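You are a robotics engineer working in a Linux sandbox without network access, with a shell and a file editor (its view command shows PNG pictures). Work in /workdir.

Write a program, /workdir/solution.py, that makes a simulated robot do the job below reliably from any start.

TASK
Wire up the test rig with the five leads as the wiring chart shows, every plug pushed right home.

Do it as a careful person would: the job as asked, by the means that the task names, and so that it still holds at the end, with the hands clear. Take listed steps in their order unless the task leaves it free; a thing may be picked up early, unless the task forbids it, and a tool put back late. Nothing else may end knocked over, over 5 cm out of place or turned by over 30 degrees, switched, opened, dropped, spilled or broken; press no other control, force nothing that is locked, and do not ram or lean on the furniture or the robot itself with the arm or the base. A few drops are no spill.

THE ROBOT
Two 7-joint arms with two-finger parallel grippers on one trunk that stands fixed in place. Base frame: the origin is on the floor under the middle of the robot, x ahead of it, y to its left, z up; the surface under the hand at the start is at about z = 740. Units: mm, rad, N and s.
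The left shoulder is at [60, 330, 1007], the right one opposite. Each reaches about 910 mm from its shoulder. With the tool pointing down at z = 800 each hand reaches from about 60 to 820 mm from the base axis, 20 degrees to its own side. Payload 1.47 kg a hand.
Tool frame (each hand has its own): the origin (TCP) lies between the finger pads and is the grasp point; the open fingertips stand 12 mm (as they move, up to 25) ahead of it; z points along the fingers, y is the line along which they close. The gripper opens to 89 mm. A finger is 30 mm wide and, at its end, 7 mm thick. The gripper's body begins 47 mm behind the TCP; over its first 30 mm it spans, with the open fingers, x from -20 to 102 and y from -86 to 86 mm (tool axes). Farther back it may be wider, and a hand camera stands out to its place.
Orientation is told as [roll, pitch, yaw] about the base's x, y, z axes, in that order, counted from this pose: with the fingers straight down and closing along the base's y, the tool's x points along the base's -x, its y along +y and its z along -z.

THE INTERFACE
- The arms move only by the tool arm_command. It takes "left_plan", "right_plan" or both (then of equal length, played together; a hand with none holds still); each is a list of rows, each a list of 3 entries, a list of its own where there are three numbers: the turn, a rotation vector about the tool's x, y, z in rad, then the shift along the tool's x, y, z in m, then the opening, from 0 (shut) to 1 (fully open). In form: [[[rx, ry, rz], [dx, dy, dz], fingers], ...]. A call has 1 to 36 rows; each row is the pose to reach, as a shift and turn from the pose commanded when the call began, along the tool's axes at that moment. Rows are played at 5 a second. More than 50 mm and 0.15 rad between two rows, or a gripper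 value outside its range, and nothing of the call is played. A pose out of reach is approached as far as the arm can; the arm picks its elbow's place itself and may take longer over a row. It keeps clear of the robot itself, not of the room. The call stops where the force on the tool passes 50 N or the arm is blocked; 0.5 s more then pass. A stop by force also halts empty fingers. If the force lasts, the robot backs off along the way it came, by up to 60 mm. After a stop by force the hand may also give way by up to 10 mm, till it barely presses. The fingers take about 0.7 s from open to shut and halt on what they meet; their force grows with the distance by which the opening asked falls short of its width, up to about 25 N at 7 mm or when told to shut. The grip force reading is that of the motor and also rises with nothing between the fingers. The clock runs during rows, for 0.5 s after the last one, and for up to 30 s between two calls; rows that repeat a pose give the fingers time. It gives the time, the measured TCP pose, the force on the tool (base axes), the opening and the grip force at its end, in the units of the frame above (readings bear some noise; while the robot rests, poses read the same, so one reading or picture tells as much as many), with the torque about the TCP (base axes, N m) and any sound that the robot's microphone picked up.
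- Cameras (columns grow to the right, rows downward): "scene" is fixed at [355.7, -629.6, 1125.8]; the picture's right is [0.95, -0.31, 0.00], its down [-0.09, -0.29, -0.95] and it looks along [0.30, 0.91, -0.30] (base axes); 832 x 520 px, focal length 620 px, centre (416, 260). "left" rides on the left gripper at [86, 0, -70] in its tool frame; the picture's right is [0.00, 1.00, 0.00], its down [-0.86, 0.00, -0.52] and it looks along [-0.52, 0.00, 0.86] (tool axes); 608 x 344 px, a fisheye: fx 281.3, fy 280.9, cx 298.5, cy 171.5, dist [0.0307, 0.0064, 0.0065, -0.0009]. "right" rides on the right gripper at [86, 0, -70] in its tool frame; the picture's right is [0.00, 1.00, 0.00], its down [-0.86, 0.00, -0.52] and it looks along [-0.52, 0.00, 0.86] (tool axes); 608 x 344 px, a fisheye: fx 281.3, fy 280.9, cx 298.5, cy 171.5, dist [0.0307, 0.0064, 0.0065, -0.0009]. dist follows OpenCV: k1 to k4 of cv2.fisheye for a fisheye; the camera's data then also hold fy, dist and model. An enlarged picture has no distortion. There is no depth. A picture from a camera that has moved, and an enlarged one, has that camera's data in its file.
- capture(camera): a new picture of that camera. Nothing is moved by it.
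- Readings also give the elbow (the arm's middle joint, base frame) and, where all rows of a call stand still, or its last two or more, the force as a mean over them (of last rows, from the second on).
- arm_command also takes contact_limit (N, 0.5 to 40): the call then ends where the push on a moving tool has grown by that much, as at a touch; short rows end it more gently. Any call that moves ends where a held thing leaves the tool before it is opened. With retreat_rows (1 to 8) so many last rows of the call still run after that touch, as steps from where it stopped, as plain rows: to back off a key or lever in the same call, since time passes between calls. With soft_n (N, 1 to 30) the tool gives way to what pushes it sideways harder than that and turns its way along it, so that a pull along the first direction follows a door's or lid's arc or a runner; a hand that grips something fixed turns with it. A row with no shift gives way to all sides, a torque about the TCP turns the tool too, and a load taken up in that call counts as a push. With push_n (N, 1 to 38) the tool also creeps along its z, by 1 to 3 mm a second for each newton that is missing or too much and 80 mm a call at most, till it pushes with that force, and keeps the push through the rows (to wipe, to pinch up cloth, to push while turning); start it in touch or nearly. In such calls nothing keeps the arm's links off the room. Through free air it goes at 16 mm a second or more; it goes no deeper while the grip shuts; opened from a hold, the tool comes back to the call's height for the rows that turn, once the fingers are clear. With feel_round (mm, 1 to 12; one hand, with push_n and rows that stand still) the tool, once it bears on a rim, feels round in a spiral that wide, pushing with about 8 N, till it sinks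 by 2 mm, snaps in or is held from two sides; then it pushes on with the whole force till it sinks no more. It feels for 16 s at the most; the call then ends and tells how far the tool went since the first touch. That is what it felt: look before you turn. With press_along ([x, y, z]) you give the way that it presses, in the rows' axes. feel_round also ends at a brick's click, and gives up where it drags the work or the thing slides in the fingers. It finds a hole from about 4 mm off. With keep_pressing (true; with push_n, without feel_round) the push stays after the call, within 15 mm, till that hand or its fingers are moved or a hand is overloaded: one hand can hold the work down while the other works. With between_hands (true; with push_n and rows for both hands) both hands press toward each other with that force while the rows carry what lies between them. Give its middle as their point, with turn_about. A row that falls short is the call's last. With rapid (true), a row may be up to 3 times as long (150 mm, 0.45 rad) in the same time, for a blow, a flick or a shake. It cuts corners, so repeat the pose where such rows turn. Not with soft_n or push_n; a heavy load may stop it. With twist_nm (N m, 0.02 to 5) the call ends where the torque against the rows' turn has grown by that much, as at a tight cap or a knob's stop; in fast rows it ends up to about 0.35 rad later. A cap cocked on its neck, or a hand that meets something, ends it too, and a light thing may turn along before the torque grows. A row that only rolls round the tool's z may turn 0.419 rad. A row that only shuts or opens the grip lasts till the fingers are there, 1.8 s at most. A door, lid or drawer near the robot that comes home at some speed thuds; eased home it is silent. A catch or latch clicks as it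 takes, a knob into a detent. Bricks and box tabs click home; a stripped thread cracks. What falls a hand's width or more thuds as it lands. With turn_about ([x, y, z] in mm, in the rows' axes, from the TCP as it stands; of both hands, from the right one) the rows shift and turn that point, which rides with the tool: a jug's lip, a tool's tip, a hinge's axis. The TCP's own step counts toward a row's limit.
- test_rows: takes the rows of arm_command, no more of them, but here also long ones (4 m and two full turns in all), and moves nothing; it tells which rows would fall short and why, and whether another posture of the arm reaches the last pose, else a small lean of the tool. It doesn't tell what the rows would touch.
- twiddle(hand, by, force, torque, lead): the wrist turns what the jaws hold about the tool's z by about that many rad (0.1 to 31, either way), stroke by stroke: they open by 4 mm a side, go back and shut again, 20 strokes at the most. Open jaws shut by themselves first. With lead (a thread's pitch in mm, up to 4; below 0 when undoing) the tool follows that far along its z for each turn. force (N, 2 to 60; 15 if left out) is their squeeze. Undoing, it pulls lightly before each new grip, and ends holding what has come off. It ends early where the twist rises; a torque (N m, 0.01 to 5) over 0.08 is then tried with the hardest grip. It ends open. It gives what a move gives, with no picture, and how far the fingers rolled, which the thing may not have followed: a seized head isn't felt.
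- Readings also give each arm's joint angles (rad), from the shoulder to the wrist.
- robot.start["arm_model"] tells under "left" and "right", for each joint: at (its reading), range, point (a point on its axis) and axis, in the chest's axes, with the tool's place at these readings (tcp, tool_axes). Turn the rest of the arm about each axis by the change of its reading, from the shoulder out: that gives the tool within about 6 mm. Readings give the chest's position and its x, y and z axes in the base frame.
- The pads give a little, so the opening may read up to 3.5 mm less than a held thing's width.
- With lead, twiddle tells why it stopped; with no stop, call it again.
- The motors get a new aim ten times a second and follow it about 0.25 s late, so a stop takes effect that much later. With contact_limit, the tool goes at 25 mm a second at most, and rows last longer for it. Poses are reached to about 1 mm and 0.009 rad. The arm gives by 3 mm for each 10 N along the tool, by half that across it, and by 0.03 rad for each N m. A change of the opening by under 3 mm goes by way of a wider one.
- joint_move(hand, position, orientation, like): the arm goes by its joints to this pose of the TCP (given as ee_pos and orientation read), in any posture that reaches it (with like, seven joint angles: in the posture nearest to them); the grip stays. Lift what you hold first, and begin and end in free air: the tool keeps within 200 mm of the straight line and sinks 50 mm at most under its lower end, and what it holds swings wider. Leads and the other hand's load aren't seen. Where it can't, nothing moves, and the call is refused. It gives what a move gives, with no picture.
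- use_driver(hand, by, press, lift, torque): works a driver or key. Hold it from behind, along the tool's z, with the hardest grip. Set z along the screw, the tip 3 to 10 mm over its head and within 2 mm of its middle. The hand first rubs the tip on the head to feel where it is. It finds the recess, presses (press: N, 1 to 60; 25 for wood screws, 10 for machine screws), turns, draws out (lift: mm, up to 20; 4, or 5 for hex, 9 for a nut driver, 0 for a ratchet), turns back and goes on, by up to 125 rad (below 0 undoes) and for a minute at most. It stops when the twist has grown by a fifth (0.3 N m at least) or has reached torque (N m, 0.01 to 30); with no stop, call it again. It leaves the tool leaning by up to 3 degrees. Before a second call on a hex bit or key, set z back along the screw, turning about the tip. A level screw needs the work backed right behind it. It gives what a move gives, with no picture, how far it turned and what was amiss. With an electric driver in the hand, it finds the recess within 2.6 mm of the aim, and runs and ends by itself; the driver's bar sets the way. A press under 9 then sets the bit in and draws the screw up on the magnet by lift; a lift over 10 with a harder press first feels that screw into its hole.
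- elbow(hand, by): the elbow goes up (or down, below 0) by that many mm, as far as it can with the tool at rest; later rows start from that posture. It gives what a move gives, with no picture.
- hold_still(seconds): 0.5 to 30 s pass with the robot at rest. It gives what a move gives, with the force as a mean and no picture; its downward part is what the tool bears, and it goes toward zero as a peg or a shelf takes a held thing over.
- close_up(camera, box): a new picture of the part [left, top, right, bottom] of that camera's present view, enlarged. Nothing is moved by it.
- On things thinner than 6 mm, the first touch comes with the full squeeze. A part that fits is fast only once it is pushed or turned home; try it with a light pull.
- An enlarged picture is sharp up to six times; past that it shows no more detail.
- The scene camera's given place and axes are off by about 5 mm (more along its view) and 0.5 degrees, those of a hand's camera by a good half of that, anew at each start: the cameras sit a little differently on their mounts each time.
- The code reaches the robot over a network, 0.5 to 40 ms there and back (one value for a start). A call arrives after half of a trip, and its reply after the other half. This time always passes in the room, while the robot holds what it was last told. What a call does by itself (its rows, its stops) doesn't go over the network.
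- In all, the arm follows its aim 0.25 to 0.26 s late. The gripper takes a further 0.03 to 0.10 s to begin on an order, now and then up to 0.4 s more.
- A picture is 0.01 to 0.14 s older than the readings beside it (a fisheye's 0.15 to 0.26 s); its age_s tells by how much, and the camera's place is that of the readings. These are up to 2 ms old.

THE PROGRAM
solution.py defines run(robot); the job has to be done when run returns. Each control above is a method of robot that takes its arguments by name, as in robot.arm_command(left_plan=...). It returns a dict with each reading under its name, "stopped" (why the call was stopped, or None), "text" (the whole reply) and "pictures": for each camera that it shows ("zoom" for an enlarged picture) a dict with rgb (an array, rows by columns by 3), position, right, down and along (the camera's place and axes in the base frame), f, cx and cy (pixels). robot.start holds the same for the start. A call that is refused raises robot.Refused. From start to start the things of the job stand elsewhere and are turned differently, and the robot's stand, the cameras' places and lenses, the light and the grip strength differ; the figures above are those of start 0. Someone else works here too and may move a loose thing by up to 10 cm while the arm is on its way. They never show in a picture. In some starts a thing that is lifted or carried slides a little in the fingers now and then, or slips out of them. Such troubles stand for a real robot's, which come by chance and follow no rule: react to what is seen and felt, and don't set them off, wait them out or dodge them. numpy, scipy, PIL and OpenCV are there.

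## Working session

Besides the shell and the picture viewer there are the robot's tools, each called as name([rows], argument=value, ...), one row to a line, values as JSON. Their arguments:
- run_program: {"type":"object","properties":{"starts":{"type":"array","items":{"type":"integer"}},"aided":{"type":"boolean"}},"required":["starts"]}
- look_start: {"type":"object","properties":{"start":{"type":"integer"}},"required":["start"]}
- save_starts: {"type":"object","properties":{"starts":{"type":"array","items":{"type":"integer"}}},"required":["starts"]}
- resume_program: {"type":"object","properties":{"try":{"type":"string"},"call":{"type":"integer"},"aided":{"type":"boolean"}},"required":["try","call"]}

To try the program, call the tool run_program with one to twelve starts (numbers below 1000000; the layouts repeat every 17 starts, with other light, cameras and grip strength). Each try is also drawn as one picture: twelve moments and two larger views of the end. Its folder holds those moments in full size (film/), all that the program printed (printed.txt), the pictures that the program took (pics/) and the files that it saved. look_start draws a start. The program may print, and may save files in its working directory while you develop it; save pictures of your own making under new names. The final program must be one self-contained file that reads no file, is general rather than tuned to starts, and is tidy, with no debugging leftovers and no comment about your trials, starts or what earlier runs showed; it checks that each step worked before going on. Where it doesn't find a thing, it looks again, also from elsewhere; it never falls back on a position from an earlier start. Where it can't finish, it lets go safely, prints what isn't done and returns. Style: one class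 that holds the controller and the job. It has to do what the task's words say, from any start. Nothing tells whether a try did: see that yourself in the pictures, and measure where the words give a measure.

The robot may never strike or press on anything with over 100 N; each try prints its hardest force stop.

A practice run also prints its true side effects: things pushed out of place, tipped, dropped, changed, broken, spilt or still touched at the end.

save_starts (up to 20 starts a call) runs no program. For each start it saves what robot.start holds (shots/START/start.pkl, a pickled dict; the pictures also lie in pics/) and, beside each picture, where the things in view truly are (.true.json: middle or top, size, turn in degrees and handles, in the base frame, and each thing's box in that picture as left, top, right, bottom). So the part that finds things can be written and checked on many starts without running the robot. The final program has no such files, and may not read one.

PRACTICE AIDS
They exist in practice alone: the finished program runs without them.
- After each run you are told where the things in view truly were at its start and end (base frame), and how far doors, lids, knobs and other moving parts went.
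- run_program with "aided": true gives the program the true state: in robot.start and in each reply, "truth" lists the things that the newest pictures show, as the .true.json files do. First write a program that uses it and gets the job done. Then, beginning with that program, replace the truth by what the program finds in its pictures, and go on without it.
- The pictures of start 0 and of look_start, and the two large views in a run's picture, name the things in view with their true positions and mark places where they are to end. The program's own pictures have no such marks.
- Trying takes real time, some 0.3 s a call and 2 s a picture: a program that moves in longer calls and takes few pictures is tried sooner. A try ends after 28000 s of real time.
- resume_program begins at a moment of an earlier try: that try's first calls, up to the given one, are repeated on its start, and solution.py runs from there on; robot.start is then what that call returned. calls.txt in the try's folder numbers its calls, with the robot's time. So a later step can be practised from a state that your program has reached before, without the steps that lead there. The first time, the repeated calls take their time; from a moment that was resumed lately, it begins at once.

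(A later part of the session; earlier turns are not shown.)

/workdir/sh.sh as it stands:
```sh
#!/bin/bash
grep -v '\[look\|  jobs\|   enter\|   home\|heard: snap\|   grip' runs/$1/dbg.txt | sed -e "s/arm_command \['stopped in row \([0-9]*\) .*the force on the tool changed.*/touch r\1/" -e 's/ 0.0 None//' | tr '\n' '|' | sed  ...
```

View /workdir/tmp/ch1.png

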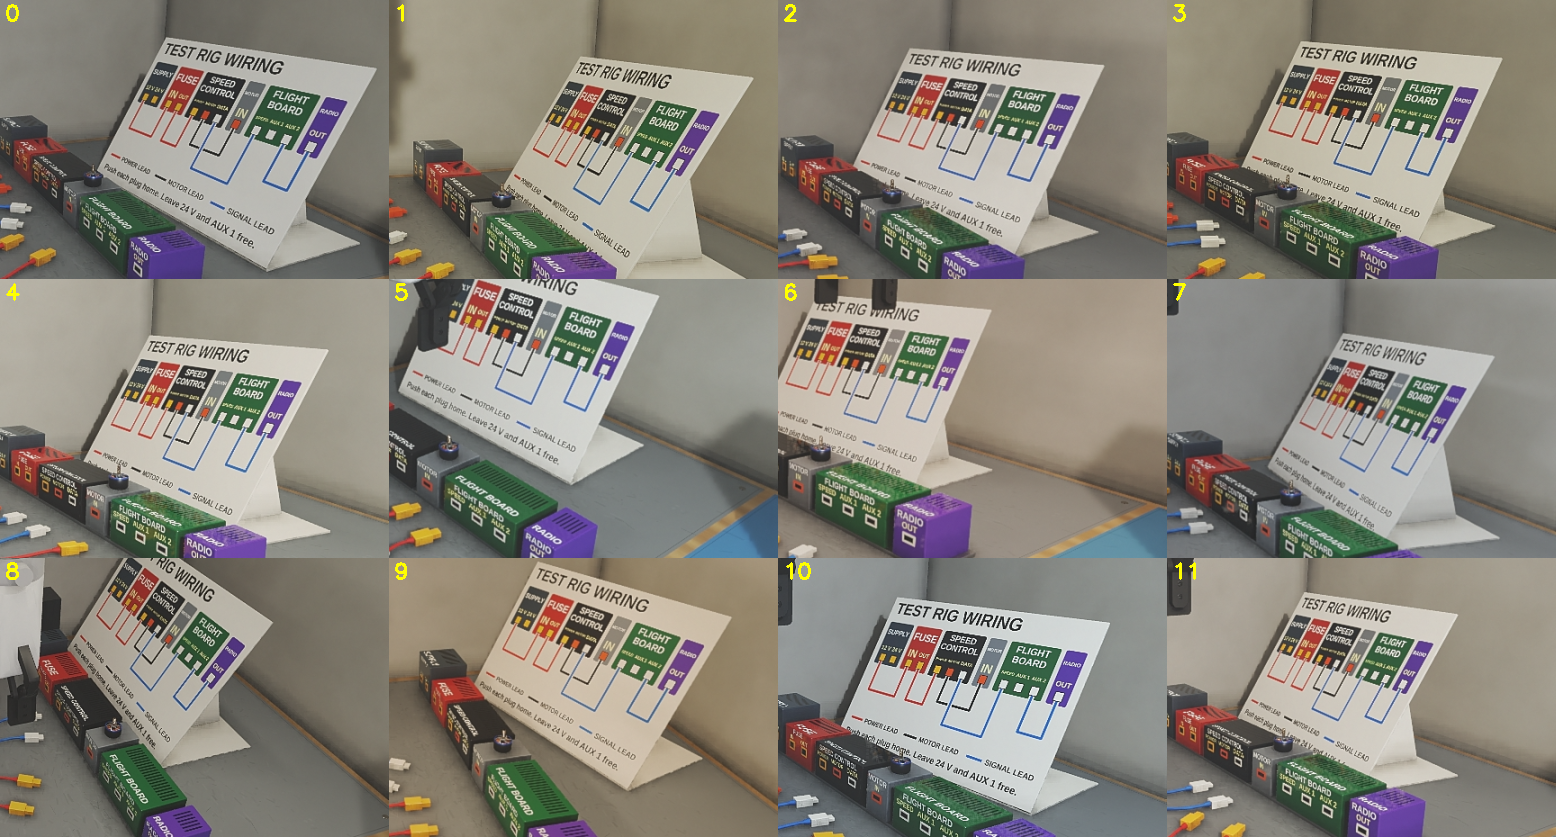

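View /workdir/tmp/ch2.png

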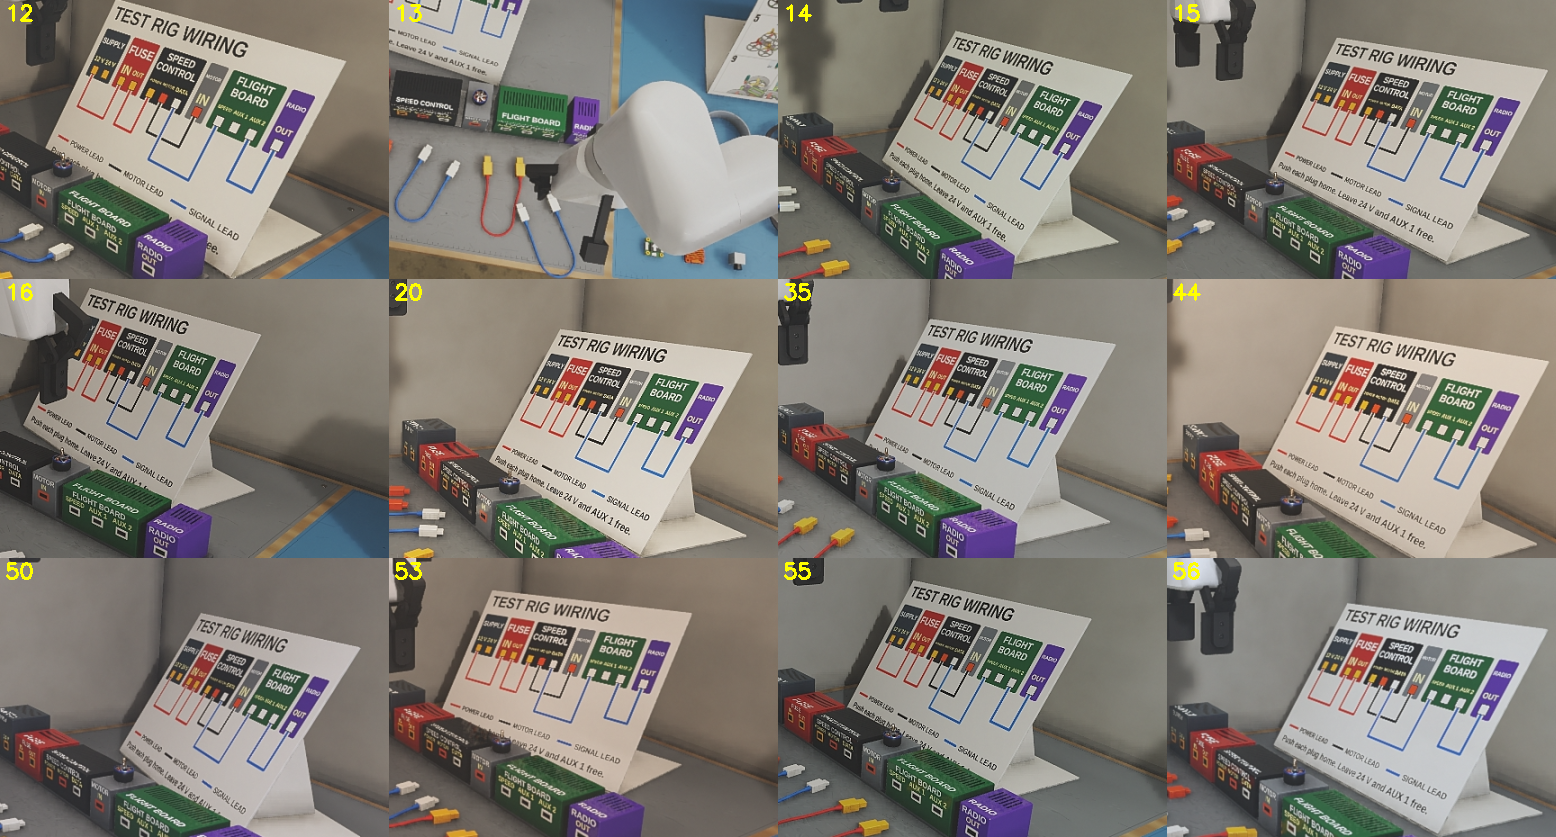

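run_program(starts=[113,116,16,200,202,204,205,207,211,212,214,216], aided=true)

```text
start 113: the program ran to its end; ended at 1139 s after 571 calls; force stops 0; side effects: none; picture: runs/027_start113/film.png
truly, at the start (base frame, mm): red power lead middle [505.0, 478.0, 743.0]; yellow power plug middle [599.0, 473.0, 746.0], turned -113.0 degrees; yellow power plug middle [574.0, 414.0, 746.0], turned -113.0 degrees; red power lead middle [500.0, 2.0, 743.0]; yellow power plug middle [563.0, 71.0, 746.0], turned -62.0 degrees; yellow power plug middle [592.0, 15.0, 746.0], turned -62.0 degrees; black motor lead middle [462.0, 241.0, 743.0]; orange motor plug middle [554.0, 242.0, 746.0], turned -110.0 degrees; orange motor plug middle [532.0, 182.0, 746.0], turned -110.0 degrees; blue signal lead middle [548.0, 160.0, 743.0]; white signal plug middle [633.0, 169.0, 746.0], turned -95.0 degrees; white signal plug middle [628.0, 105.0, 746.0], turned -94.0 degrees; blue signal lead middle [525.0, -80.0, 743.0]; white signal plug middle [617.0, -81.0, 746.0], turned -111.0 degrees; white signal plug middle [594.0, -141.0, 746.0], turned -111.0 degrees; flight controller middle [518.0, -260.0, 744.0], turned 0.0 degrees
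truly, at the end (base frame, mm): red power lead middle [609.0, 409.0, 760.0]; yellow power plug middle [694.0, 461.0, 774.0], turned -90.0 degrees; yellow power plug middle [694.0, 357.0, 774.0], turned -90.0 degrees; red power lead middle [608.0, 285.0, 760.0]; yellow power plug middle [694.0, 315.0, 774.0], turned -90.0 degrees; yellow power plug middle [694.0, 253.0, 774.0], turned -90.0 degrees; black motor lead middle [608.0, 159.0, 764.0]; orange motor plug middle [692.0, 211.0, 774.0], turned -90.0 degrees; orange motor plug middle [691.0, 107.0, 774.0], turned -90.0 degrees; blue signal lead middle [611.0, 115.0, 764.0]; white signal plug middle [692.0, 169.0, 774.0], turned -90.0 degrees; white signal plug middle [692.0, 45.0, 774.0], turned -90.0 degrees; blue signal lead middle [606.0, -70.0, 764.0]; white signal plug middle [692.0, -39.0, 774.0], turned -90.0 degrees; white signal plug middle [691.0, -101.0, 774.0], turned -90.0 degrees; drone camera middle [515.0, -410.0, 751.0], turned 180.0 degrees
wired 10 looks 107

start 116: the program ran to its end; ended at 1189 s after 632 calls; force stops 0; side effects: none; picture: runs/027_start116/film.png
truly, at the start (base frame, mm): red power lead middle [357.0, 393.0, 743.0]; yellow power plug middle [439.0, 437.0, 746.0], turned -82.0 degrees; yellow power plug middle [448.0, 373.0, 746.0], turned -82.0 degrees; red power lead middle [363.0, 55.0, 743.0]; yellow power plug middle [451.0, 86.0, 746.0], turned -91.0 degrees; yellow power plug middle [450.0, 22.0, 746.0], turned -91.0 degrees; black motor lead middle [335.0, 317.0, 743.0]; orange motor plug middle [426.0, 302.0, 746.0], turned -120.0 degrees; orange motor plug middle [394.0, 246.0, 746.0], turned -120.0 degrees; blue signal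 lead middle [394.0, 285.0, 751.0]; white signal plug middle [483.0, 291.0, 746.0], turned -107.0 degrees; white signal plug middle [464.0, 230.0, 746.0], turned -107.0 degrees; blue signal lead middle [406.0, -126.0, 743.0]; white signal plug middle [482.0, -74.0, 746.0], turned -76.0 degrees; white signal plug middle [497.0, -137.0, 746.0], turned -76.0 degrees
truly, at the end (base frame, mm): red power lead middle [458.0, 409.0, 764.0]; yellow power plug middle [544.0, 461.0, 774.0], turned -90.0 degrees; yellow power plug middle [544.0, 357.0, 774.0], turned -90.0 degrees; red power lead middle [458.0, 284.0, 759.0]; yellow power plug middle [544.0, 315.0, 774.0], turned -90.0 degrees; yellow power plug middle [544.0, 253.0, 774.0], turned -90.0 degrees; black motor lead middle [458.0, 158.0, 768.0]; orange motor plug middle [542.0, 211.0, 774.0], turned -90.0 degrees; orange motor plug middle [542.0, 107.0, 774.0], turned -90.0 degrees; blue signal lead middle [462.0, 107.0, 771.0]; white signal plug middle [542.0, 169.0, 774.0], turned -90.0 degrees; white signal plug middle [542.0, 45.0, 774.0], turned -90.0 degrees; blue signal lead middle [456.0, -70.0, 763.0]; white signal plug middle [542.0, -39.0, 774.0], turned -90.0 degrees; white signal plug middle [541.0, -101.0, 774.0], turned -90.0 degrees; drone camera middle [365.0, -410.0, 751.0], turned 180.0 degrees
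wired 10 looks 122

start 16: the program ran to its end; ended at 742 s after 390 calls; force stops 0; side effects: none; picture: runs/027_start16/film.png
truly, at the start (base frame, mm): red power lead middle [445.0, 391.0, 743.0]; yellow power plug middle [539.0, 399.0, 746.0], turned -105.0 degrees; yellow power plug middle [522.0, 337.0, 746.0], turned -105.0 degrees; red power lead middle [399.0, 69.0, 743.0]; yellow power plug middle [476.0, 123.0, 747.0], turned -75.0 degrees; yellow power plug middle [492.0, 60.0, 747.0], turned -74.0 degrees; black motor lead middle [437.0, 240.0, 743.0]; orange motor plug middle [520.0, 280.0, 746.0], turned -84.0 degrees; orange motor plug middle [526.0, 217.0, 746.0], turned -84.0 degrees; blue signal lead middle [462.0, 133.0, 743.0]; white signal plug middle [541.0, 172.0, 746.0], turned -92.0 degrees; white signal plug middle [539.0, 108.0, 746.0], turned -92.0 degrees; blue signal lead middle [441.0, 10.0, 744.0]; white signal plug middle [532.0, 2.0, 746.0], turned -116.0 degrees; white signal plug middle [505.0, -56.0, 746.0], turned -115.0 degrees; flight controller middle [468.0, -310.0, 744.0], turned 0.0 degrees
truly, at the end (base frame, mm): red power lead middle [557.0, 234.0, 763.0]; yellow power plug middle [644.0, 265.0, 774.0], turned -90.0 degrees; yellow power plug middle [644.0, 203.0, 774.0], turned -90.0 degrees; red power lead middle [559.0, 360.0, 760.0]; yellow power plug middle [644.0, 411.0, 774.0], turned -90.0 degrees; yellow power plug middle [644.0, 307.0, 774.0], turned -90.0 degrees; black motor lead middle [558.0, 109.0, 765.0]; orange motor plug middle [642.0, 161.0, 774.0], turned -90.0 degrees; orange motor plug middle [642.0, 57.0, 774.0], turned -90.0 degrees; blue signal lead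 middle [566.0, 49.0, 763.0]; white signal plug middle [642.0, 119.0, 774.0], turned -90.0 degrees; white signal plug middle [641.0, -5.0, 774.0], turned -92.0 degrees; blue signal lead middle [555.0, -120.0, 770.0]; white signal plug middle [641.0, -89.0, 775.0], turned -90.0 degrees; white signal plug middle [641.0, -151.0, 774.0], turned -90.0 degrees; drone camera middle [465.0, -460.0, 751.0], turned 180.0 degrees
wired 10 looks 80

start 200: the program ran to its end; ended at 837 s after 440 calls; force stops 0; side effects: none; picture: runs/027_start200/film.png
truly, at the start (base frame, mm): red power lead middle [462.0, 353.0, 743.0]; yellow power plug middle [543.0, 400.0, 746.0], turned -80.0 degrees; yellow power plug middle [554.0, 337.0, 746.0], turned -80.0 degrees; red power lead middle [493.0, -15.0, 743.0]; yellow power plug middle [577.0, 19.0, 746.0], turned -83.0 degrees; yellow power plug middle [585.0, -44.0, 746.0], turned -83.0 degrees; black motor lead middle [509.0, 281.0, 743.0]; orange motor plug middle [601.0, 287.0, 746.0], turned -107.0 degrees; orange motor plug middle [583.0, 226.0, 746.0], turned -107.0 degrees; blue signal lead middle [492.0, 147.0, 743.0]; white signal plug middle [584.0, 145.0, 746.0], turned -112.0 degrees; white signal plug middle [560.0, 85.0, 746.0], turned -112.0 degrees; blue signal lead middle [432.0, -124.0, 743.0]; white signal plug middle [495.0, -57.0, 746.0], turned -64.0 degrees; white signal plug middle [523.0, -115.0, 746.0], turned -63.0 degrees; flight controller middle [468.0, -310.0, 744.0], turned 0.0 degrees
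truly, at the end (base frame, mm): red power lead middle [558.0, 359.0, 764.0]; yellow power plug middle [644.0, 411.0, 774.0], turned -90.0 degrees; yellow power plug middle [644.0, 307.0, 774.0], turned -90.0 degrees; red power lead middle [557.0, 242.0, 764.0]; yellow power plug middle [644.0, 265.0, 774.0], turned -90.0 degrees; yellow power plug middle [644.0, 203.0, 774.0], turned -90.0 degrees; black motor lead middle [558.0, 109.0, 765.0]; orange motor plug middle [642.0, 161.0, 774.0], turned -90.0 degrees; orange motor plug middle [641.0, 57.0, 774.0], turned -90.0 degrees; blue signal lead middle [560.0, 57.0, 763.0]; white signal plug middle [642.0, 119.0, 774.0], turned -90.0 degrees; white signal plug middle [641.0, -5.0, 774.0], turned -90.0 degrees; blue signal lead middle [556.0, -120.0, 765.0]; white signal plug middle [642.0, -89.0, 774.0], turned -90.0 degrees; white signal plug middle [641.0, -151.0, 774.0], turned -90.0 degrees; drone camera middle [465.0, -460.0, 751.0], turned 180.0 degrees
wired 10 looks 86

start 202: the program ran to its end; ended at 796 s after 416 calls; force stops 0; side effects: none; picture: runs/027_start202/film.png
truly, at the start (base frame, mm): red power lead middle [423.0, 398.0, 743.0]; yellow power plug middle [506.0, 441.0, 746.0], turned -82.0 degrees; yellow power plug middle [515.0, 378.0, 746.0], turned -82.0 degrees; red power lead middle [371.0, 140.0, 743.0]; yellow power plug middle [452.0, 188.0, 747.0], turned -80.0 degrees; yellow power plug middle [464.0, 125.0, 746.0], turned -80.0 degrees; black motor lead middle [458.0, 307.0, 743.0]; orange motor plug middle [543.0, 341.0, 746.0], turned -89.0 degrees; orange motor plug middle [545.0, 277.0, 746.0], turned -89.0 degrees; blue signal lead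 middle [454.0, 171.0, 743.0]; white signal plug middle [529.0, 224.0, 746.0], turned -75.0 degrees; white signal plug middle [545.0, 162.0, 746.0], turned -75.0 degrees; blue signal lead middle [415.0, -106.0, 743.0]; white signal plug middle [476.0, -37.0, 746.0], turned -63.0 degrees; white signal plug middle [506.0, -94.0, 746.0], turned -62.0 degrees; propeller duct middle [530.0, -253.0, 753.0], turned -90.0 degrees
truly, at the end (base frame, mm): red power lead middle [508.0, 409.0, 763.0]; yellow power plug middle [593.0, 461.0, 774.0], turned -90.0 degrees; yellow power plug middle [593.0, 357.0, 774.0], turned -90.0 degrees; red power lead middle [506.0, 284.0, 764.0]; yellow power plug middle [594.0, 315.0, 774.0], turned -90.0 degrees; yellow power plug middle [594.0, 253.0, 774.0], turned -90.0 degrees; black motor lead middle [508.0, 159.0, 762.0]; orange motor plug middle [591.0, 211.0, 774.0], turned -90.0 degrees; orange motor plug middle [591.0, 107.0, 774.0], turned -90.0 degrees; blue signal lead middle [510.0, 107.0, 765.0]; white signal plug middle [592.0, 169.0, 774.0], turned -90.0 degrees; white signal plug middle [592.0, 45.0, 774.0], turned -90.0 degrees; blue signal lead middle [506.0, -70.0, 764.0]; white signal plug middle [592.0, -39.0, 774.0], turned -90.0 degrees; white signal plug middle [592.0, -101.0, 774.0], turned -90.0 degrees; drone camera middle [415.0, -410.0, 751.0], turned -180.0 degrees
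wired 10 looks 77

start 204: the program ran to its end; ended at 752 s after 394 calls; force stops 0; side effects: none; picture: runs/027_start204/film.png
truly, at the start (base frame, mm): red power lead middle [555.0, 410.0, 743.0]; yellow power plug middle [639.0, 451.0, 746.0], turned -84.0 degrees; yellow power plug middle [646.0, 388.0, 746.0], turned -84.0 degrees; red power lead middle [528.0, 8.0, 743.0]; yellow power plug middle [594.0, 74.0, 746.0], turned -65.0 degrees; yellow power plug middle [621.0, 16.0, 746.0], turned -65.0 degrees; black motor lead middle [558.0, 320.0, 743.0]; orange motor plug middle [645.0, 349.0, 746.0], turned -92.0 degrees; orange motor plug middle [643.0, 285.0, 746.0], turned -92.0 degrees; blue signal lead middle [558.0, 205.0, 743.0]; white signal plug middle [647.0, 187.0, 746.0], turned -122.0 degrees; white signal plug middle [614.0, 132.0, 746.0], turned -122.0 degrees; blue signal lead middle [566.0, -148.0, 743.0]; white signal plug middle [640.0, -92.0, 746.0], turned -73.0 degrees; white signal plug middle [658.0, -154.0, 746.0], turned -73.0 degrees; flight controller middle [518.0, -260.0, 744.0], turned 0.0 degrees
truly, at the end (base frame, mm): red power lead middle [608.0, 409.0, 764.0]; yellow power plug middle [693.0, 461.0, 774.0], turned -90.0 degrees; yellow power plug middle [694.0, 357.0, 774.0], turned -90.0 degrees; red power lead middle [608.0, 283.0, 759.0]; yellow power plug middle [694.0, 315.0, 774.0], turned -90.0 degrees; yellow power plug middle [693.0, 253.0, 774.0], turned -90.0 degrees; black motor lead middle [608.0, 158.0, 763.0]; orange motor plug middle [691.0, 211.0, 773.0], turned -90.0 degrees; orange motor plug middle [692.0, 107.0, 774.0], turned -90.0 degrees; blue signal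 lead middle [610.0, 107.0, 763.0]; white signal plug middle [691.0, 169.0, 774.0], turned -90.0 degrees; white signal plug middle [691.0, 45.0, 774.0], turned -90.0 degrees; blue signal lead middle [607.0, -70.0, 763.0]; white signal plug middle [691.0, -39.0, 774.0], turned -90.0 degrees; white signal plug middle [691.0, -101.0, 774.0], turned -90.0 degrees; drone camera middle [515.0, -410.0, 751.0], turned -180.0 degrees
wired 10 looks 75

start 205: the program ran to its end; ended at 731 s after 385 calls; force stops 0; side effects: none; picture: runs/027_start205/film.png
truly, at the start (base frame, mm): red power lead middle [471.0, 366.0, 743.0]; yellow power plug middle [534.0, 435.0, 746.0], turned -62.0 degrees; yellow power plug middle [564.0, 378.0, 746.0], turned -62.0 degrees; red power lead middle [484.0, -26.0, 743.0]; yellow power plug middle [546.0, 44.0, 746.0], turned -62.0 degrees; yellow power plug middle [577.0, -12.0, 746.0], turned -61.0 degrees; black motor lead middle [480.0, 252.0, 743.0]; orange motor plug middle [559.0, 299.0, 746.0], turned -80.0 degrees; orange motor plug middle [570.0, 236.0, 746.0], turned -80.0 degrees; blue signal lead middle [455.0, 106.0, 743.0]; white signal plug middle [513.0, 177.0, 746.0], turned -60.0 degrees; white signal plug middle [546.0, 122.0, 746.0], turned -60.0 degrees; blue signal lead middle [459.0, -174.0, 743.0]; white signal plug middle [528.0, -114.0, 746.0], turned -69.0 degrees; white signal plug middle [551.0, -174.0, 746.0], turned -69.0 degrees; flight controller middle [468.0, -310.0, 744.0], turned 0.0 degrees
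truly, at the end (base frame, mm): red power lead middle [558.0, 359.0, 764.0]; yellow power plug middle [644.0, 411.0, 774.0], turned -90.0 degrees; yellow power plug middle [644.0, 307.0, 774.0], turned -90.0 degrees; red power lead middle [557.0, 233.0, 761.0]; yellow power plug middle [644.0, 265.0, 774.0], turned -90.0 degrees; yellow power plug middle [644.0, 203.0, 774.0], turned -90.0 degrees; black motor lead middle [558.0, 108.0, 763.0]; orange motor plug middle [641.0, 161.0, 774.0], turned -90.0 degrees; orange motor plug middle [642.0, 57.0, 774.0], turned -90.0 degrees; blue signal lead middle [560.0, 57.0, 766.0]; white signal plug middle [642.0, 119.0, 774.0], turned -90.0 degrees; white signal plug middle [642.0, -5.0, 774.0], turned -90.0 degrees; blue signal lead middle [556.0, -120.0, 765.0]; white signal plug middle [641.0, -89.0, 774.0], turned -90.0 degrees; white signal plug middle [641.0, -151.0, 774.0], turned -90.0 degrees; drone camera middle [465.0, -460.0, 751.0], turned 180.0 degrees
wired 10 looks 74

start 207: the program ran to its end; ended at 805 s after 411 calls; force stops 0; side effects: none; picture: runs/027_start207/film.png
truly, at the start (base frame, mm): red power lead middle [449.0, 461.0, 743.0]; yellow power plug middle [541.0, 477.0, 746.0], turned -100.0 degrees; yellow power plug middle [530.0, 414.0, 746.0], turned -100.0 degrees; red power lead middle [469.0, 6.0, 745.0]; yellow power plug middle [541.0, 68.0, 746.0], turned -71.0 degrees; yellow power plug middle [561.0, 7.0, 746.0], turned -71.0 degrees; black motor lead middle [499.0, 315.0, 743.0]; orange motor plug middle [591.0, 315.0, 746.0], turned -111.0 degrees; orange motor plug middle [568.0, 255.0, 746.0], turned -111.0 degrees; blue signal lead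 middle [519.0, 204.0, 743.0]; white signal plug middle [610.0, 198.0, 746.0], turned -114.0 degrees; white signal plug middle [584.0, 140.0, 746.0], turned -114.0 degrees; blue signal lead middle [429.0, -58.0, 743.0]; white signal plug middle [503.0, -4.0, 746.0], turned -74.0 degrees; white signal plug middle [521.0, -66.0, 746.0], turned -74.0 degrees; flight controller middle [468.0, -260.0, 744.0], turned 0.0 degrees
truly, at the end (base frame, mm): red power lead middle [559.0, 409.0, 760.0]; yellow power plug middle [644.0, 461.0, 774.0], turned -90.0 degrees; yellow power plug middle [644.0, 357.0, 774.0], turned -90.0 degrees; red power lead middle [557.0, 278.0, 763.0]; yellow power plug middle [644.0, 315.0, 774.0], turned -90.0 degrees; yellow power plug middle [644.0, 253.0, 774.0], turned -90.0 degrees; black motor lead middle [558.0, 158.0, 766.0]; orange motor plug middle [641.0, 211.0, 774.0], turned -90.0 degrees; orange motor plug middle [641.0, 107.0, 774.0], turned -90.0 degrees; blue signal lead middle [560.0, 107.0, 764.0]; white signal plug middle [642.0, 169.0, 774.0], turned -90.0 degrees; white signal plug middle [642.0, 45.0, 774.0], turned -90.0 degrees; blue signal lead middle [557.0, -69.0, 763.0]; white signal plug middle [642.0, -39.0, 774.0], turned -90.0 degrees; white signal plug middle [641.0, -101.0, 774.0], turned -90.0 degrees; drone camera middle [465.0, -410.0, 751.0], turned 180.0 degrees
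wired 10 looks 80

start 211: the program ran to its end; ended at 758 s after 399 calls; force stops 0; side effects: none; picture: runs/027_start211/film.png
truly, at the start (base frame, mm): red power lead middle [461.0, 331.0, 743.0]; yellow power plug middle [526.0, 398.0, 746.0], turned -62.0 degrees; yellow power plug middle [556.0, 341.0, 746.0], turned -62.0 degrees; red power lead middle [395.0, 43.0, 743.0]; yellow power plug middle [488.0, 42.0, 746.0], turned -110.0 degrees; yellow power plug middle [466.0, -18.0, 746.0], turned -110.0 degrees; black motor lead middle [378.0, 232.0, 743.0]; orange motor plug middle [455.0, 282.0, 746.0], turned -77.0 degrees; orange motor plug middle [469.0, 220.0, 746.0], turned -77.0 degrees; blue signal lead middle [475.0, 211.0, 743.0]; white signal plug middle [565.0, 227.0, 746.0], turned -101.0 degrees; white signal plug middle [553.0, 164.0, 746.0], turned -101.0 degrees; blue signal lead middle [451.0, -61.0, 743.0]; white signal plug middle [540.0, -42.0, 746.0], turned -98.0 degrees; white signal plug middle [531.0, -106.0, 746.0], turned -98.0 degrees; flight controller middle [418.0, -310.0, 744.0], turned 0.0 degrees
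truly, at the end (base frame, mm): red power lead middle [508.0, 362.0, 764.0]; yellow power plug middle [593.0, 411.0, 774.0], turned -90.0 degrees; yellow power plug middle [594.0, 307.0, 774.0], turned -90.0 degrees; red power lead middle [507.0, 234.0, 762.0]; yellow power plug middle [593.0, 265.0, 774.0], turned -90.0 degrees; yellow power plug middle [594.0, 203.0, 774.0], turned -90.0 degrees; black motor lead middle [509.0, 109.0, 762.0]; orange motor plug middle [592.0, 161.0, 774.0], turned -90.0 degrees; orange motor plug middle [591.0, 57.0, 774.0], turned -90.0 degrees; blue signal lead middle [510.0, 57.0, 765.0]; white signal plug middle [592.0, 119.0, 774.0], turned -90.0 degrees; white signal plug middle [592.0, -5.0, 774.0], turned -90.0 degrees; blue signal lead middle [506.0, -120.0, 764.0]; white signal plug middle [592.0, -89.0, 774.0], turned -90.0 degrees; white signal plug middle [591.0, -151.0, 774.0], turned -90.0 degrees; drone camera middle [415.0, -460.0, 751.0], turned 180.0 degrees
wired 10 looks 79

start 212: the program ran to its end; ended at 844 s after 423 calls; force stops 0; side effects: none; picture: runs/027_start212/film.png
truly, at the start (base frame, mm): red power lead middle [570.0, 465.0, 743.0]; yellow power plug middle [662.0, 451.0, 746.0], turned -119.0 degrees; yellow power plug middle [632.0, 395.0, 746.0], turned -119.0 degrees; red power lead middle [495.0, 67.0, 743.0]; yellow power plug middle [587.0, 50.0, 746.0], turned -121.0 degrees; yellow power plug middle [554.0, -5.0, 746.0], turned -121.0 degrees; black motor lead middle [495.0, 288.0, 743.0]; orange motor plug middle [586.0, 302.0, 746.0], turned -102.0 degrees; orange motor plug middle [573.0, 239.0, 746.0], turned -102.0 degrees; blue signal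 lead middle [560.0, 202.0, 743.0]; white signal plug middle [654.0, 218.0, 746.0], turned -108.0 degrees; white signal plug middle [635.0, 157.0, 746.0], turned -108.0 degrees; blue signal lead middle [491.0, -85.0, 743.0]; white signal plug middle [581.0, -106.0, 746.0], turned -124.0 degrees; white signal plug middle [545.0, -159.0, 746.0], turned -124.0 degrees
truly, at the end (base frame, mm): red power lead middle [608.0, 359.0, 764.0]; yellow power plug middle [694.0, 411.0, 774.0], turned -90.0 degrees; yellow power plug middle [694.0, 307.0, 774.0], turned -90.0 degrees; red power lead middle [607.0, 234.0, 761.0]; yellow power plug middle [694.0, 265.0, 774.0], turned -90.0 degrees; yellow power plug middle [694.0, 203.0, 774.0], turned -90.0 degrees; black motor lead middle [608.0, 109.0, 765.0]; orange motor plug middle [692.0, 161.0, 774.0], turned -90.0 degrees; orange motor plug middle [692.0, 57.0, 774.0], turned -90.0 degrees; blue signal lead middle [611.0, 49.0, 764.0]; white signal plug middle [692.0, 119.0, 774.0], turned -90.0 degrees; white signal plug middle [692.0, -5.0, 774.0], turned -90.0 degrees; blue signal lead middle [606.0, -120.0, 765.0]; white signal plug middle [691.0, -89.0, 774.0], turned -90.0 degrees; white signal plug middle [691.0, -151.0, 774.0], turned -90.0 degrees; drone camera middle [515.0, -460.0, 751.0], turned 180.0 degrees
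wired 10 looks 82

start 214: the program ran to its end; ended at 729 s after 388 calls; force stops 0; side effects: none; picture: runs/027_start214/film.png
truly, at the start (base frame, mm): red power lead middle [501.0, 438.0, 743.0]; yellow power plug middle [595.0, 438.0, 746.0], turned -110.0 degrees; yellow power plug middle [573.0, 378.0, 746.0], turned -110.0 degrees; red power lead middle [462.0, 78.0, 743.0]; yellow power plug middle [555.0, 78.0, 746.0], turned -110.0 degrees; yellow power plug middle [534.0, 18.0, 746.0], turned -110.0 degrees; black motor lead middle [464.0, 255.0, 743.0]; orange motor plug middle [536.0, 311.0, 746.0], turned -72.0 degrees; orange motor plug middle [555.0, 250.0, 746.0], turned -72.0 degrees; blue signal lead middle [497.0, 179.0, 743.0]; white signal plug middle [587.0, 196.0, 746.0], turned -100.0 degrees; white signal plug middle [577.0, 133.0, 746.0], turned -100.0 degrees; blue signal lead middle [393.0, 24.0, 743.0]; white signal plug middle [479.0, 56.0, 746.0], turned -89.0 degrees; white signal plug middle [478.0, -8.0, 746.0], turned -90.0 degrees; flight controller middle [468.0, -260.0, 744.0], turned 0.0 degrees
truly, at the end (base frame, mm): red power lead middle [558.0, 409.0, 764.0]; yellow power plug middle [643.0, 461.0, 774.0], turned -90.0 degrees; yellow power plug middle [644.0, 357.0, 774.0], turned -90.0 degrees; red power lead middle [557.0, 284.0, 761.0]; yellow power plug middle [643.0, 315.0, 774.0], turned -90.0 degrees; yellow power plug middle [644.0, 253.0, 774.0], turned -90.0 degrees; black motor lead middle [558.0, 159.0, 766.0]; orange motor plug middle [642.0, 211.0, 774.0], turned -90.0 degrees; orange motor plug middle [642.0, 107.0, 774.0], turned -90.0 degrees; blue signal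 lead middle [560.0, 107.0, 764.0]; white signal plug middle [642.0, 169.0, 774.0], turned -90.0 degrees; white signal plug middle [642.0, 45.0, 774.0], turned -90.0 degrees; blue signal lead middle [556.0, -70.0, 764.0]; white signal plug middle [641.0, -39.0, 774.0], turned -90.0 degrees; white signal plug middle [642.0, -101.0, 774.0], turned -90.0 degrees; drone camera middle [465.0, -410.0, 751.0], turned -180.0 degrees
wired 10 looks 77

start 216: the program ran to its end; ended at 844 s after 426 calls; force stops 0; side effects: none; picture: runs/027_start216/film.png
truly, at the start (base frame, mm): red power lead middle [367.0, 442.0, 743.0]; yellow power plug middle [459.0, 423.0, 746.0], turned -122.0 degrees; yellow power plug middle [425.0, 368.0, 746.0], turned -122.0 degrees; red power lead middle [387.0, 81.0, 743.0]; yellow power plug middle [481.0, 83.0, 746.0], turned -108.0 degrees; yellow power plug middle [460.0, 23.0, 746.0], turned -108.0 degrees; black motor lead middle [397.0, 318.0, 743.0]; orange motor plug middle [483.0, 358.0, 746.0], turned -93.0 degrees; orange motor plug middle [480.0, 295.0, 746.0], turned -93.0 degrees; blue signal lead middle [504.0, 92.0, 743.0]; white signal plug middle [567.0, 87.0, 746.0], turned -89.0 degrees; white signal plug middle [568.0, 23.0, 746.0], turned -89.0 degrees; blue signal lead middle [421.0, -10.0, 743.0]; white signal plug middle [509.0, -34.0, 746.0], turned -126.0 degrees; white signal plug middle [472.0, -86.0, 746.0], turned -125.0 degrees; flight controller middle [418.0, -260.0, 744.0], turned 0.0 degrees
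truly, at the end (base frame, mm): red power lead middle [508.0, 409.0, 763.0]; yellow power plug middle [594.0, 461.0, 774.0], turned -90.0 degrees; yellow power plug middle [594.0, 357.0, 774.0], turned -90.0 degrees; red power lead middle [508.0, 283.0, 759.0]; yellow power plug middle [594.0, 315.0, 774.0], turned -90.0 degrees; yellow power plug middle [593.0, 253.0, 774.0], turned -90.0 degrees; black motor lead middle [510.0, 149.0, 764.0]; orange motor plug middle [592.0, 211.0, 774.0], turned -90.0 degrees; orange motor plug middle [592.0, 107.0, 774.0], turned -90.0 degrees; blue signal lead middle [527.0, -33.0, 765.0]; white signal plug middle [591.0, -39.0, 774.0], turned -90.0 degrees; white signal plug middle [591.0, -101.0, 774.0], turned -90.0 degrees; blue signal lead middle [510.0, 107.0, 766.0]; white signal plug middle [592.0, 169.0, 774.0], turned -90.0 degrees; white signal plug middle [592.0, 45.0, 774.0], turned -90.0 degrees; drone camera middle [415.0, -410.0, 751.0], turned 180.0 degrees
wired 10 looks 79
```

```bash
cd /workdir; for r in runs/027_*; do echo "== $r"; grep -h 'Trouble\|leant\|pop\|thud\|short' $r/dbg.txt | cut -c1-140 | sort | uniq -c; done; ./sh.sh 027_start113 230; ./sh.sh 027_start116 230
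```

```text
== runs/027_start113
      1       > 429.3 195 arm_command ['heard: pop']
      1       > 514.2 235 arm_command ['heard: pop']
      1       > 828.5 390 arm_command ['heard: pop']
== runs/027_start116
      1       > 659.5 318 arm_command ['heard: pop']
      1       > 755.1 377 arm_command ['heard: pop']
      1       > 854.8 435 arm_command ['heard: pop']
      2 Trouble: the fingers met something beside a motor plug
== runs/027_start16
== runs/027_start200
      1 Trouble: the power plug left the fingers
== runs/027_start202
== runs/027_start204
== runs/027_start205
== runs/027_start207
== runs/027_start211
== runs/027_start212
== runs/027_start214
      1    short [628.99 -39.58 842.61] [621.  -44.  839.5] [ 2.07  0.77 -2.37  2.12  0.51  1.62  2.71] [-0.14  0.85  0.87  1.48 -0.72  1.11 -2.27] 
      1 Trouble: the right arm fell short
== runs/027_start216
      1 Trouble: the signal plug sits badly in the fingers
t 101.3 s(-86,-540,-20)(-109,-600,-20) p(-142,-392,27)(-112,-449,27) p(-107,14,-22)(-132,-44,-22) s(-71,-291,-4)(-76,-355,-4)<m1.0 m(-149,-217,-19)(-171,-277,-20)| plan 10.4 MOVE left motor [-149. -218.] -> [ -63. -140.] 0.0 expec
t 175.4 s(-86,-540,-20)(-109,-600,-20) p(-142,-392,27)(-112,-449,27) p(-106,14,-22)(-131,-44,-22) s(-71,-291,-4)(-76,-355,-4) m(-62,-139,-5)(-81,-200,-5)| plan 7.2 MOVE left power [-112. -450.] -> [-170. -450.] None expect [-162. 
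t 206.8 p(-148,-390,-3)(-169,-448,0) s(-86,-540,-20)(-109,-600,-20) s(-71,-291,-4)(-76,-355,-4) p(-106,14,-22)(-131,-44,-22) m(-62,-139,-5)(-81,-200,-5)| .. plan 10.1 MOVE left power [-149. -390.] -> [-170. -350.] None expect [-17
t 256.2 p(-168,-350,1)(-165,-448,-13) s(-86,-540,-20)(-109,-600,-20) p(-106,14,-22)(-131,-44,-22) m(-62,-139,-5)(-81,-200,-5) s(-71,-291,-4)(-76,-355,-4)| plan 5.7 MOVE left power [-132. -44.] -> FUSE IN 0.0 expect [-40. -34.] 
t 316.5 p(-47,-20,15)(W) p(-168,-350,1)(-165,-448,-13) s(-86,-540,-20)(-109,-600,-20) s(-71,-291,-4)(-76,-355,-4) m(-64,-137,-8)(-81,-200,-5)| plan 4.6 MOVE left power [-47. -21.] -> 12 V None expect [ -13. -104.] 
t 351.6 p(-168,-350,1)(-165,-448,-13) s(-86,-540,-20)(-109,-600,-20) m(-64,-137,-8)(-81,-200,-5) s(-71,-291,-4)(-76,-355,-4)| plan 4.5 MOVE left signal [ -71. -292.] -> DATA 0.0 expect [ -40. -362.] 
t 414.4 s(W)(-54,-369,-16) p(-168,-350,1)(-165,-448,-13) s(-86,-540,-20)(-109,-600,-20) m(-64,-137,-8)(-80,-200,-5)| plan 3.5 plan 11.5 MOVE left signal [ -13. -292.] -> DATA 0.0 expect [ -40. -362.] | > 429.3 195 arm_command ['he
t 498.4 s(W)(-56,-370,-16) p(-168,-351,2)(-165,-448,-13) s(-86,-540,-20)(-109,-600,-20) m(-64,-137,-8)(-81,-200,-5)| plan 3.5 plan 13.1 MOVE left signal [ -13. -292.] -> DATA -16.0 expect [ -40. -346.] | > 514.2 235 arm_command ['
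t 582.4 s(W)(-45,-363,-8) s(-86,-540,-20)(-109,-600,-20) p(-168,-350,1)(-165,-448,-13) m(-64,-137,-8)(-81,-200,-5)| plan 3.5 MOVE left signal [ -45. -364.] -> SPEED None expect [ -13. -292.] 
t 619.1 p(-168,-350,1)(-165,-448,-13) s(-86,-540,-21)(-109,-600,-20) m(-64,-137,-8)(-81,-200,-5)| plan 3.5 MOVE left motor [ -82. -200.] -> MOTOR IN None expect [ -81. -209.] 
t 686.1 m(-83,-204,55)(W) s(-86,-540,-20)(-109,-600,-20) p(-168,-350,1)(-165,-448,-13)| plan 3.2 MOVE left motor [ -84. -204.] -> MOTOR None expect [ -13. -354.] 
t 730.4 s(-86,-540,-20)(-109,-600,-20) p(-168,-350,1)(-165,-448,-13)| plan 2.5 MOVE left power [-169. -351.] -> FUSE OUT -16.0 expect [ -40. -200.] 
t 807.4 p(W)(-56,-231,-22) s(-86,-540,-20)(-109,-600,-20)| plan 9.1 MOVE left power [ -13. -146.] -> FUSE OUT -16.0 expect [ -40. -200.] | > 828.5 390 arm_command ['heard: pop']
t 913.7 p(W)(-26,-191,8) s(-86,-540,-20)(-109,-600,-20)| plan 1.1 MOVE left power [ -26. -191.] -> POWER None expect [ -13. -146.] 
t 949.9 s(-86,-540,-20)(-109,-600,-20)| plan 1.1 MOVE right signal [ -86. -541.] -> AUX 2 0.0 expect [ -40. -570.] 
t 1014.3 s(W)(-49,-574,-16)| plan 0.0 MOVE right signal [ -49. -574.] -> RADIO OUT None expect [ -13. -500.] |All five leads are wired and seen to be home.|
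t 97.5 p(-117,-24,8)(-108,-88,8) s(-72,-536,13)(-56,-598,13) p(-104,-374,-1)(-106,-438,0) s(-71,-168,-17)(-90,-229,-17) m(-128,-156,-29)(-160,-212,-29)<s1.0| plan 8.2 MOVE left power [-105. -375.] -> [-170. -335.] None expect [-15
t 131.6 p(-171,-334,0)(-171,-411,-7) p(-117,-24,8)(-108,-88,8) s(-72,-536,13)(-56,-598,14) s(-71,-168,-17)(-90,-229,-17) m(-128,-156,-29)(-160,-212,-29)<s1.0| plan 5.8 MOVE left signal [ -90. -230.] -> SPEED None expect [ -86. -27
t 187.7 s(-99,-308,49)(W) p(-118,-25,8)(-108,-88,8) s(-71,-536,13)(-56,-598,13) p(-170,-334,0)(-171,-411,-7) m(-143,-193,-51)(-160,-212,-29)| plan 15.2 MOVE left signal [-100. -308.] -> DATA None expect [ -13. -416.] 
t 240.3 p(-118,-25,8)(-108,-88,8) p(-171,-333,0)(-172,-411,-7) s(-72,-536,13)(-57,-598,13) m(-143,-193,-51)(-160,-212,-29)| plan 14.5 MOVE left motor [-161. -212.] -> MOTOR IN None expect [-113. -209.] | > 262.0 126 touch r6|Troub
t 292.6 p(-117,-24,8)(-108,-88,8) p(-171,-334,0)(-172,-411,-7) s(-72,-536,13)(-56,-598,13) m(-143,-193,-51)(-160,-212,-29)| plan 16.6 MOVE left motor [-143. -194.] -> [ -65. -154.] None expect [-132. -236.] | > 316.1 146 touch r6|
t 346.9 s(-72,-536,13)(-57,-598,13) p(-118,-24,8)(-108,-88,8) p(-171,-334,0)(-172,-411,-7) m(-143,-193,-51)(-160,-212,-28)| plan 17.9 MOVE left power [-118. -25.] -> 12 V None expect [ -80. -113.] 
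t 390.1 p(W)(-80,-97,-41) s(-72,-536,13)(-57,-598,13) p(-171,-334,0)(-172,-411,-7) m(-143,-193,-51)(-160,-212,-28)| plan 17.7 MOVE left power [-81. -97.] -> FUSE IN None expect [-13. 0.] 
t 423.5 s(-72,-536,13)(-57,-598,13) p(-171,-334,0)(-172,-411,-7) m(-143,-193,-51)(-160,-212,-28)| plan 17.2 MOVE left cable [-221. -106.] -> [-188. -196.] 0.0 expect [ -80. -252.] 0.4| > 436.6 209 touch r7
t 468.3 s(-72,-536,13)(-57,-598,13) p(-171,-333,0)(-172,-411,-7) m(-78,-174,7)(-89,-218,25)| plan 5.4 MOVE left motor [ -90. -218.] -> MOTOR IN None expect [ -81. -209.] 
t 529.2 m(-84,-205,55)(W) s(-72,-536,13)(-56,-598,13) p(-171,-333,0)(-171,-411,-7)| plan 3.2 MOVE left motor [ -84. -205.] -> MOTOR None expect [ -13. -354.] 
t 576.6 p(-171,-334,0)(-172,-411,-7) s(-72,-536,13)(-57,-598,13)| plan 2.5 MOVE left power [-171. -334.] -> FUSE OUT -16.0 expect [ -40. -200.] 
t 646.7 p(W)(-28,-152,37) s(-72,-536,13)(-56,-598,13)| plan 9.1 MOVE left power [ -13. -146.] -> FUSE OUT -16.0 expect [ -40. -200.] | > 659.5 318 arm_command ['heard: pop']
t 740.2 p(W)(-61,-233,-25) s(-72,-536,13)(-56,-598,13)| plan 12.1 MOVE left power [ -13. -146.] -> FUSE OUT -16.0 expect [ -40. -200.] | > 755.1 377 arm_command ['heard: pop']
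t 832.2 p(W)(-56,-231,-24) s(-72,-536,13)(-56,-598,13)| plan 13.5 MOVE left power [ -13. -146.] -> [ -63. -140.] 0.0 expect [ -63. -210.] | > 854.8 435 arm_command ['heard: pop']
t 931.9 p(-62,-139,-3)(-83,-226,-20) s(-72,-536,13)(-56,-598,13)| plan 2.1 MOVE right signal [ -72. -536.] -> AUX 2 0.0 expect [ -40. -570.] 
t 994.0 s(W)(-48,-572,-15) p(-62,-139,-3)(-83,-226,-20)| plan 1.1 MOVE right signal [ -49. -572.] -> RADIO OUT None expect [ -13. -500.] 
t 1033.1 p(-62,-139,-3)(-83,-226,-20)| plan 1.0 MOVE left power [ -63. -139.] -> FUSE OUT -16.0 expect [ -40. -200.] 
t 1092.4 p(W)(-44,-217,-13)| plan 7.0 MOVE left power [ -45. -218.] -> POWER None expect [ -13. -146.] |All five leads are wired and seen to be home.|
```

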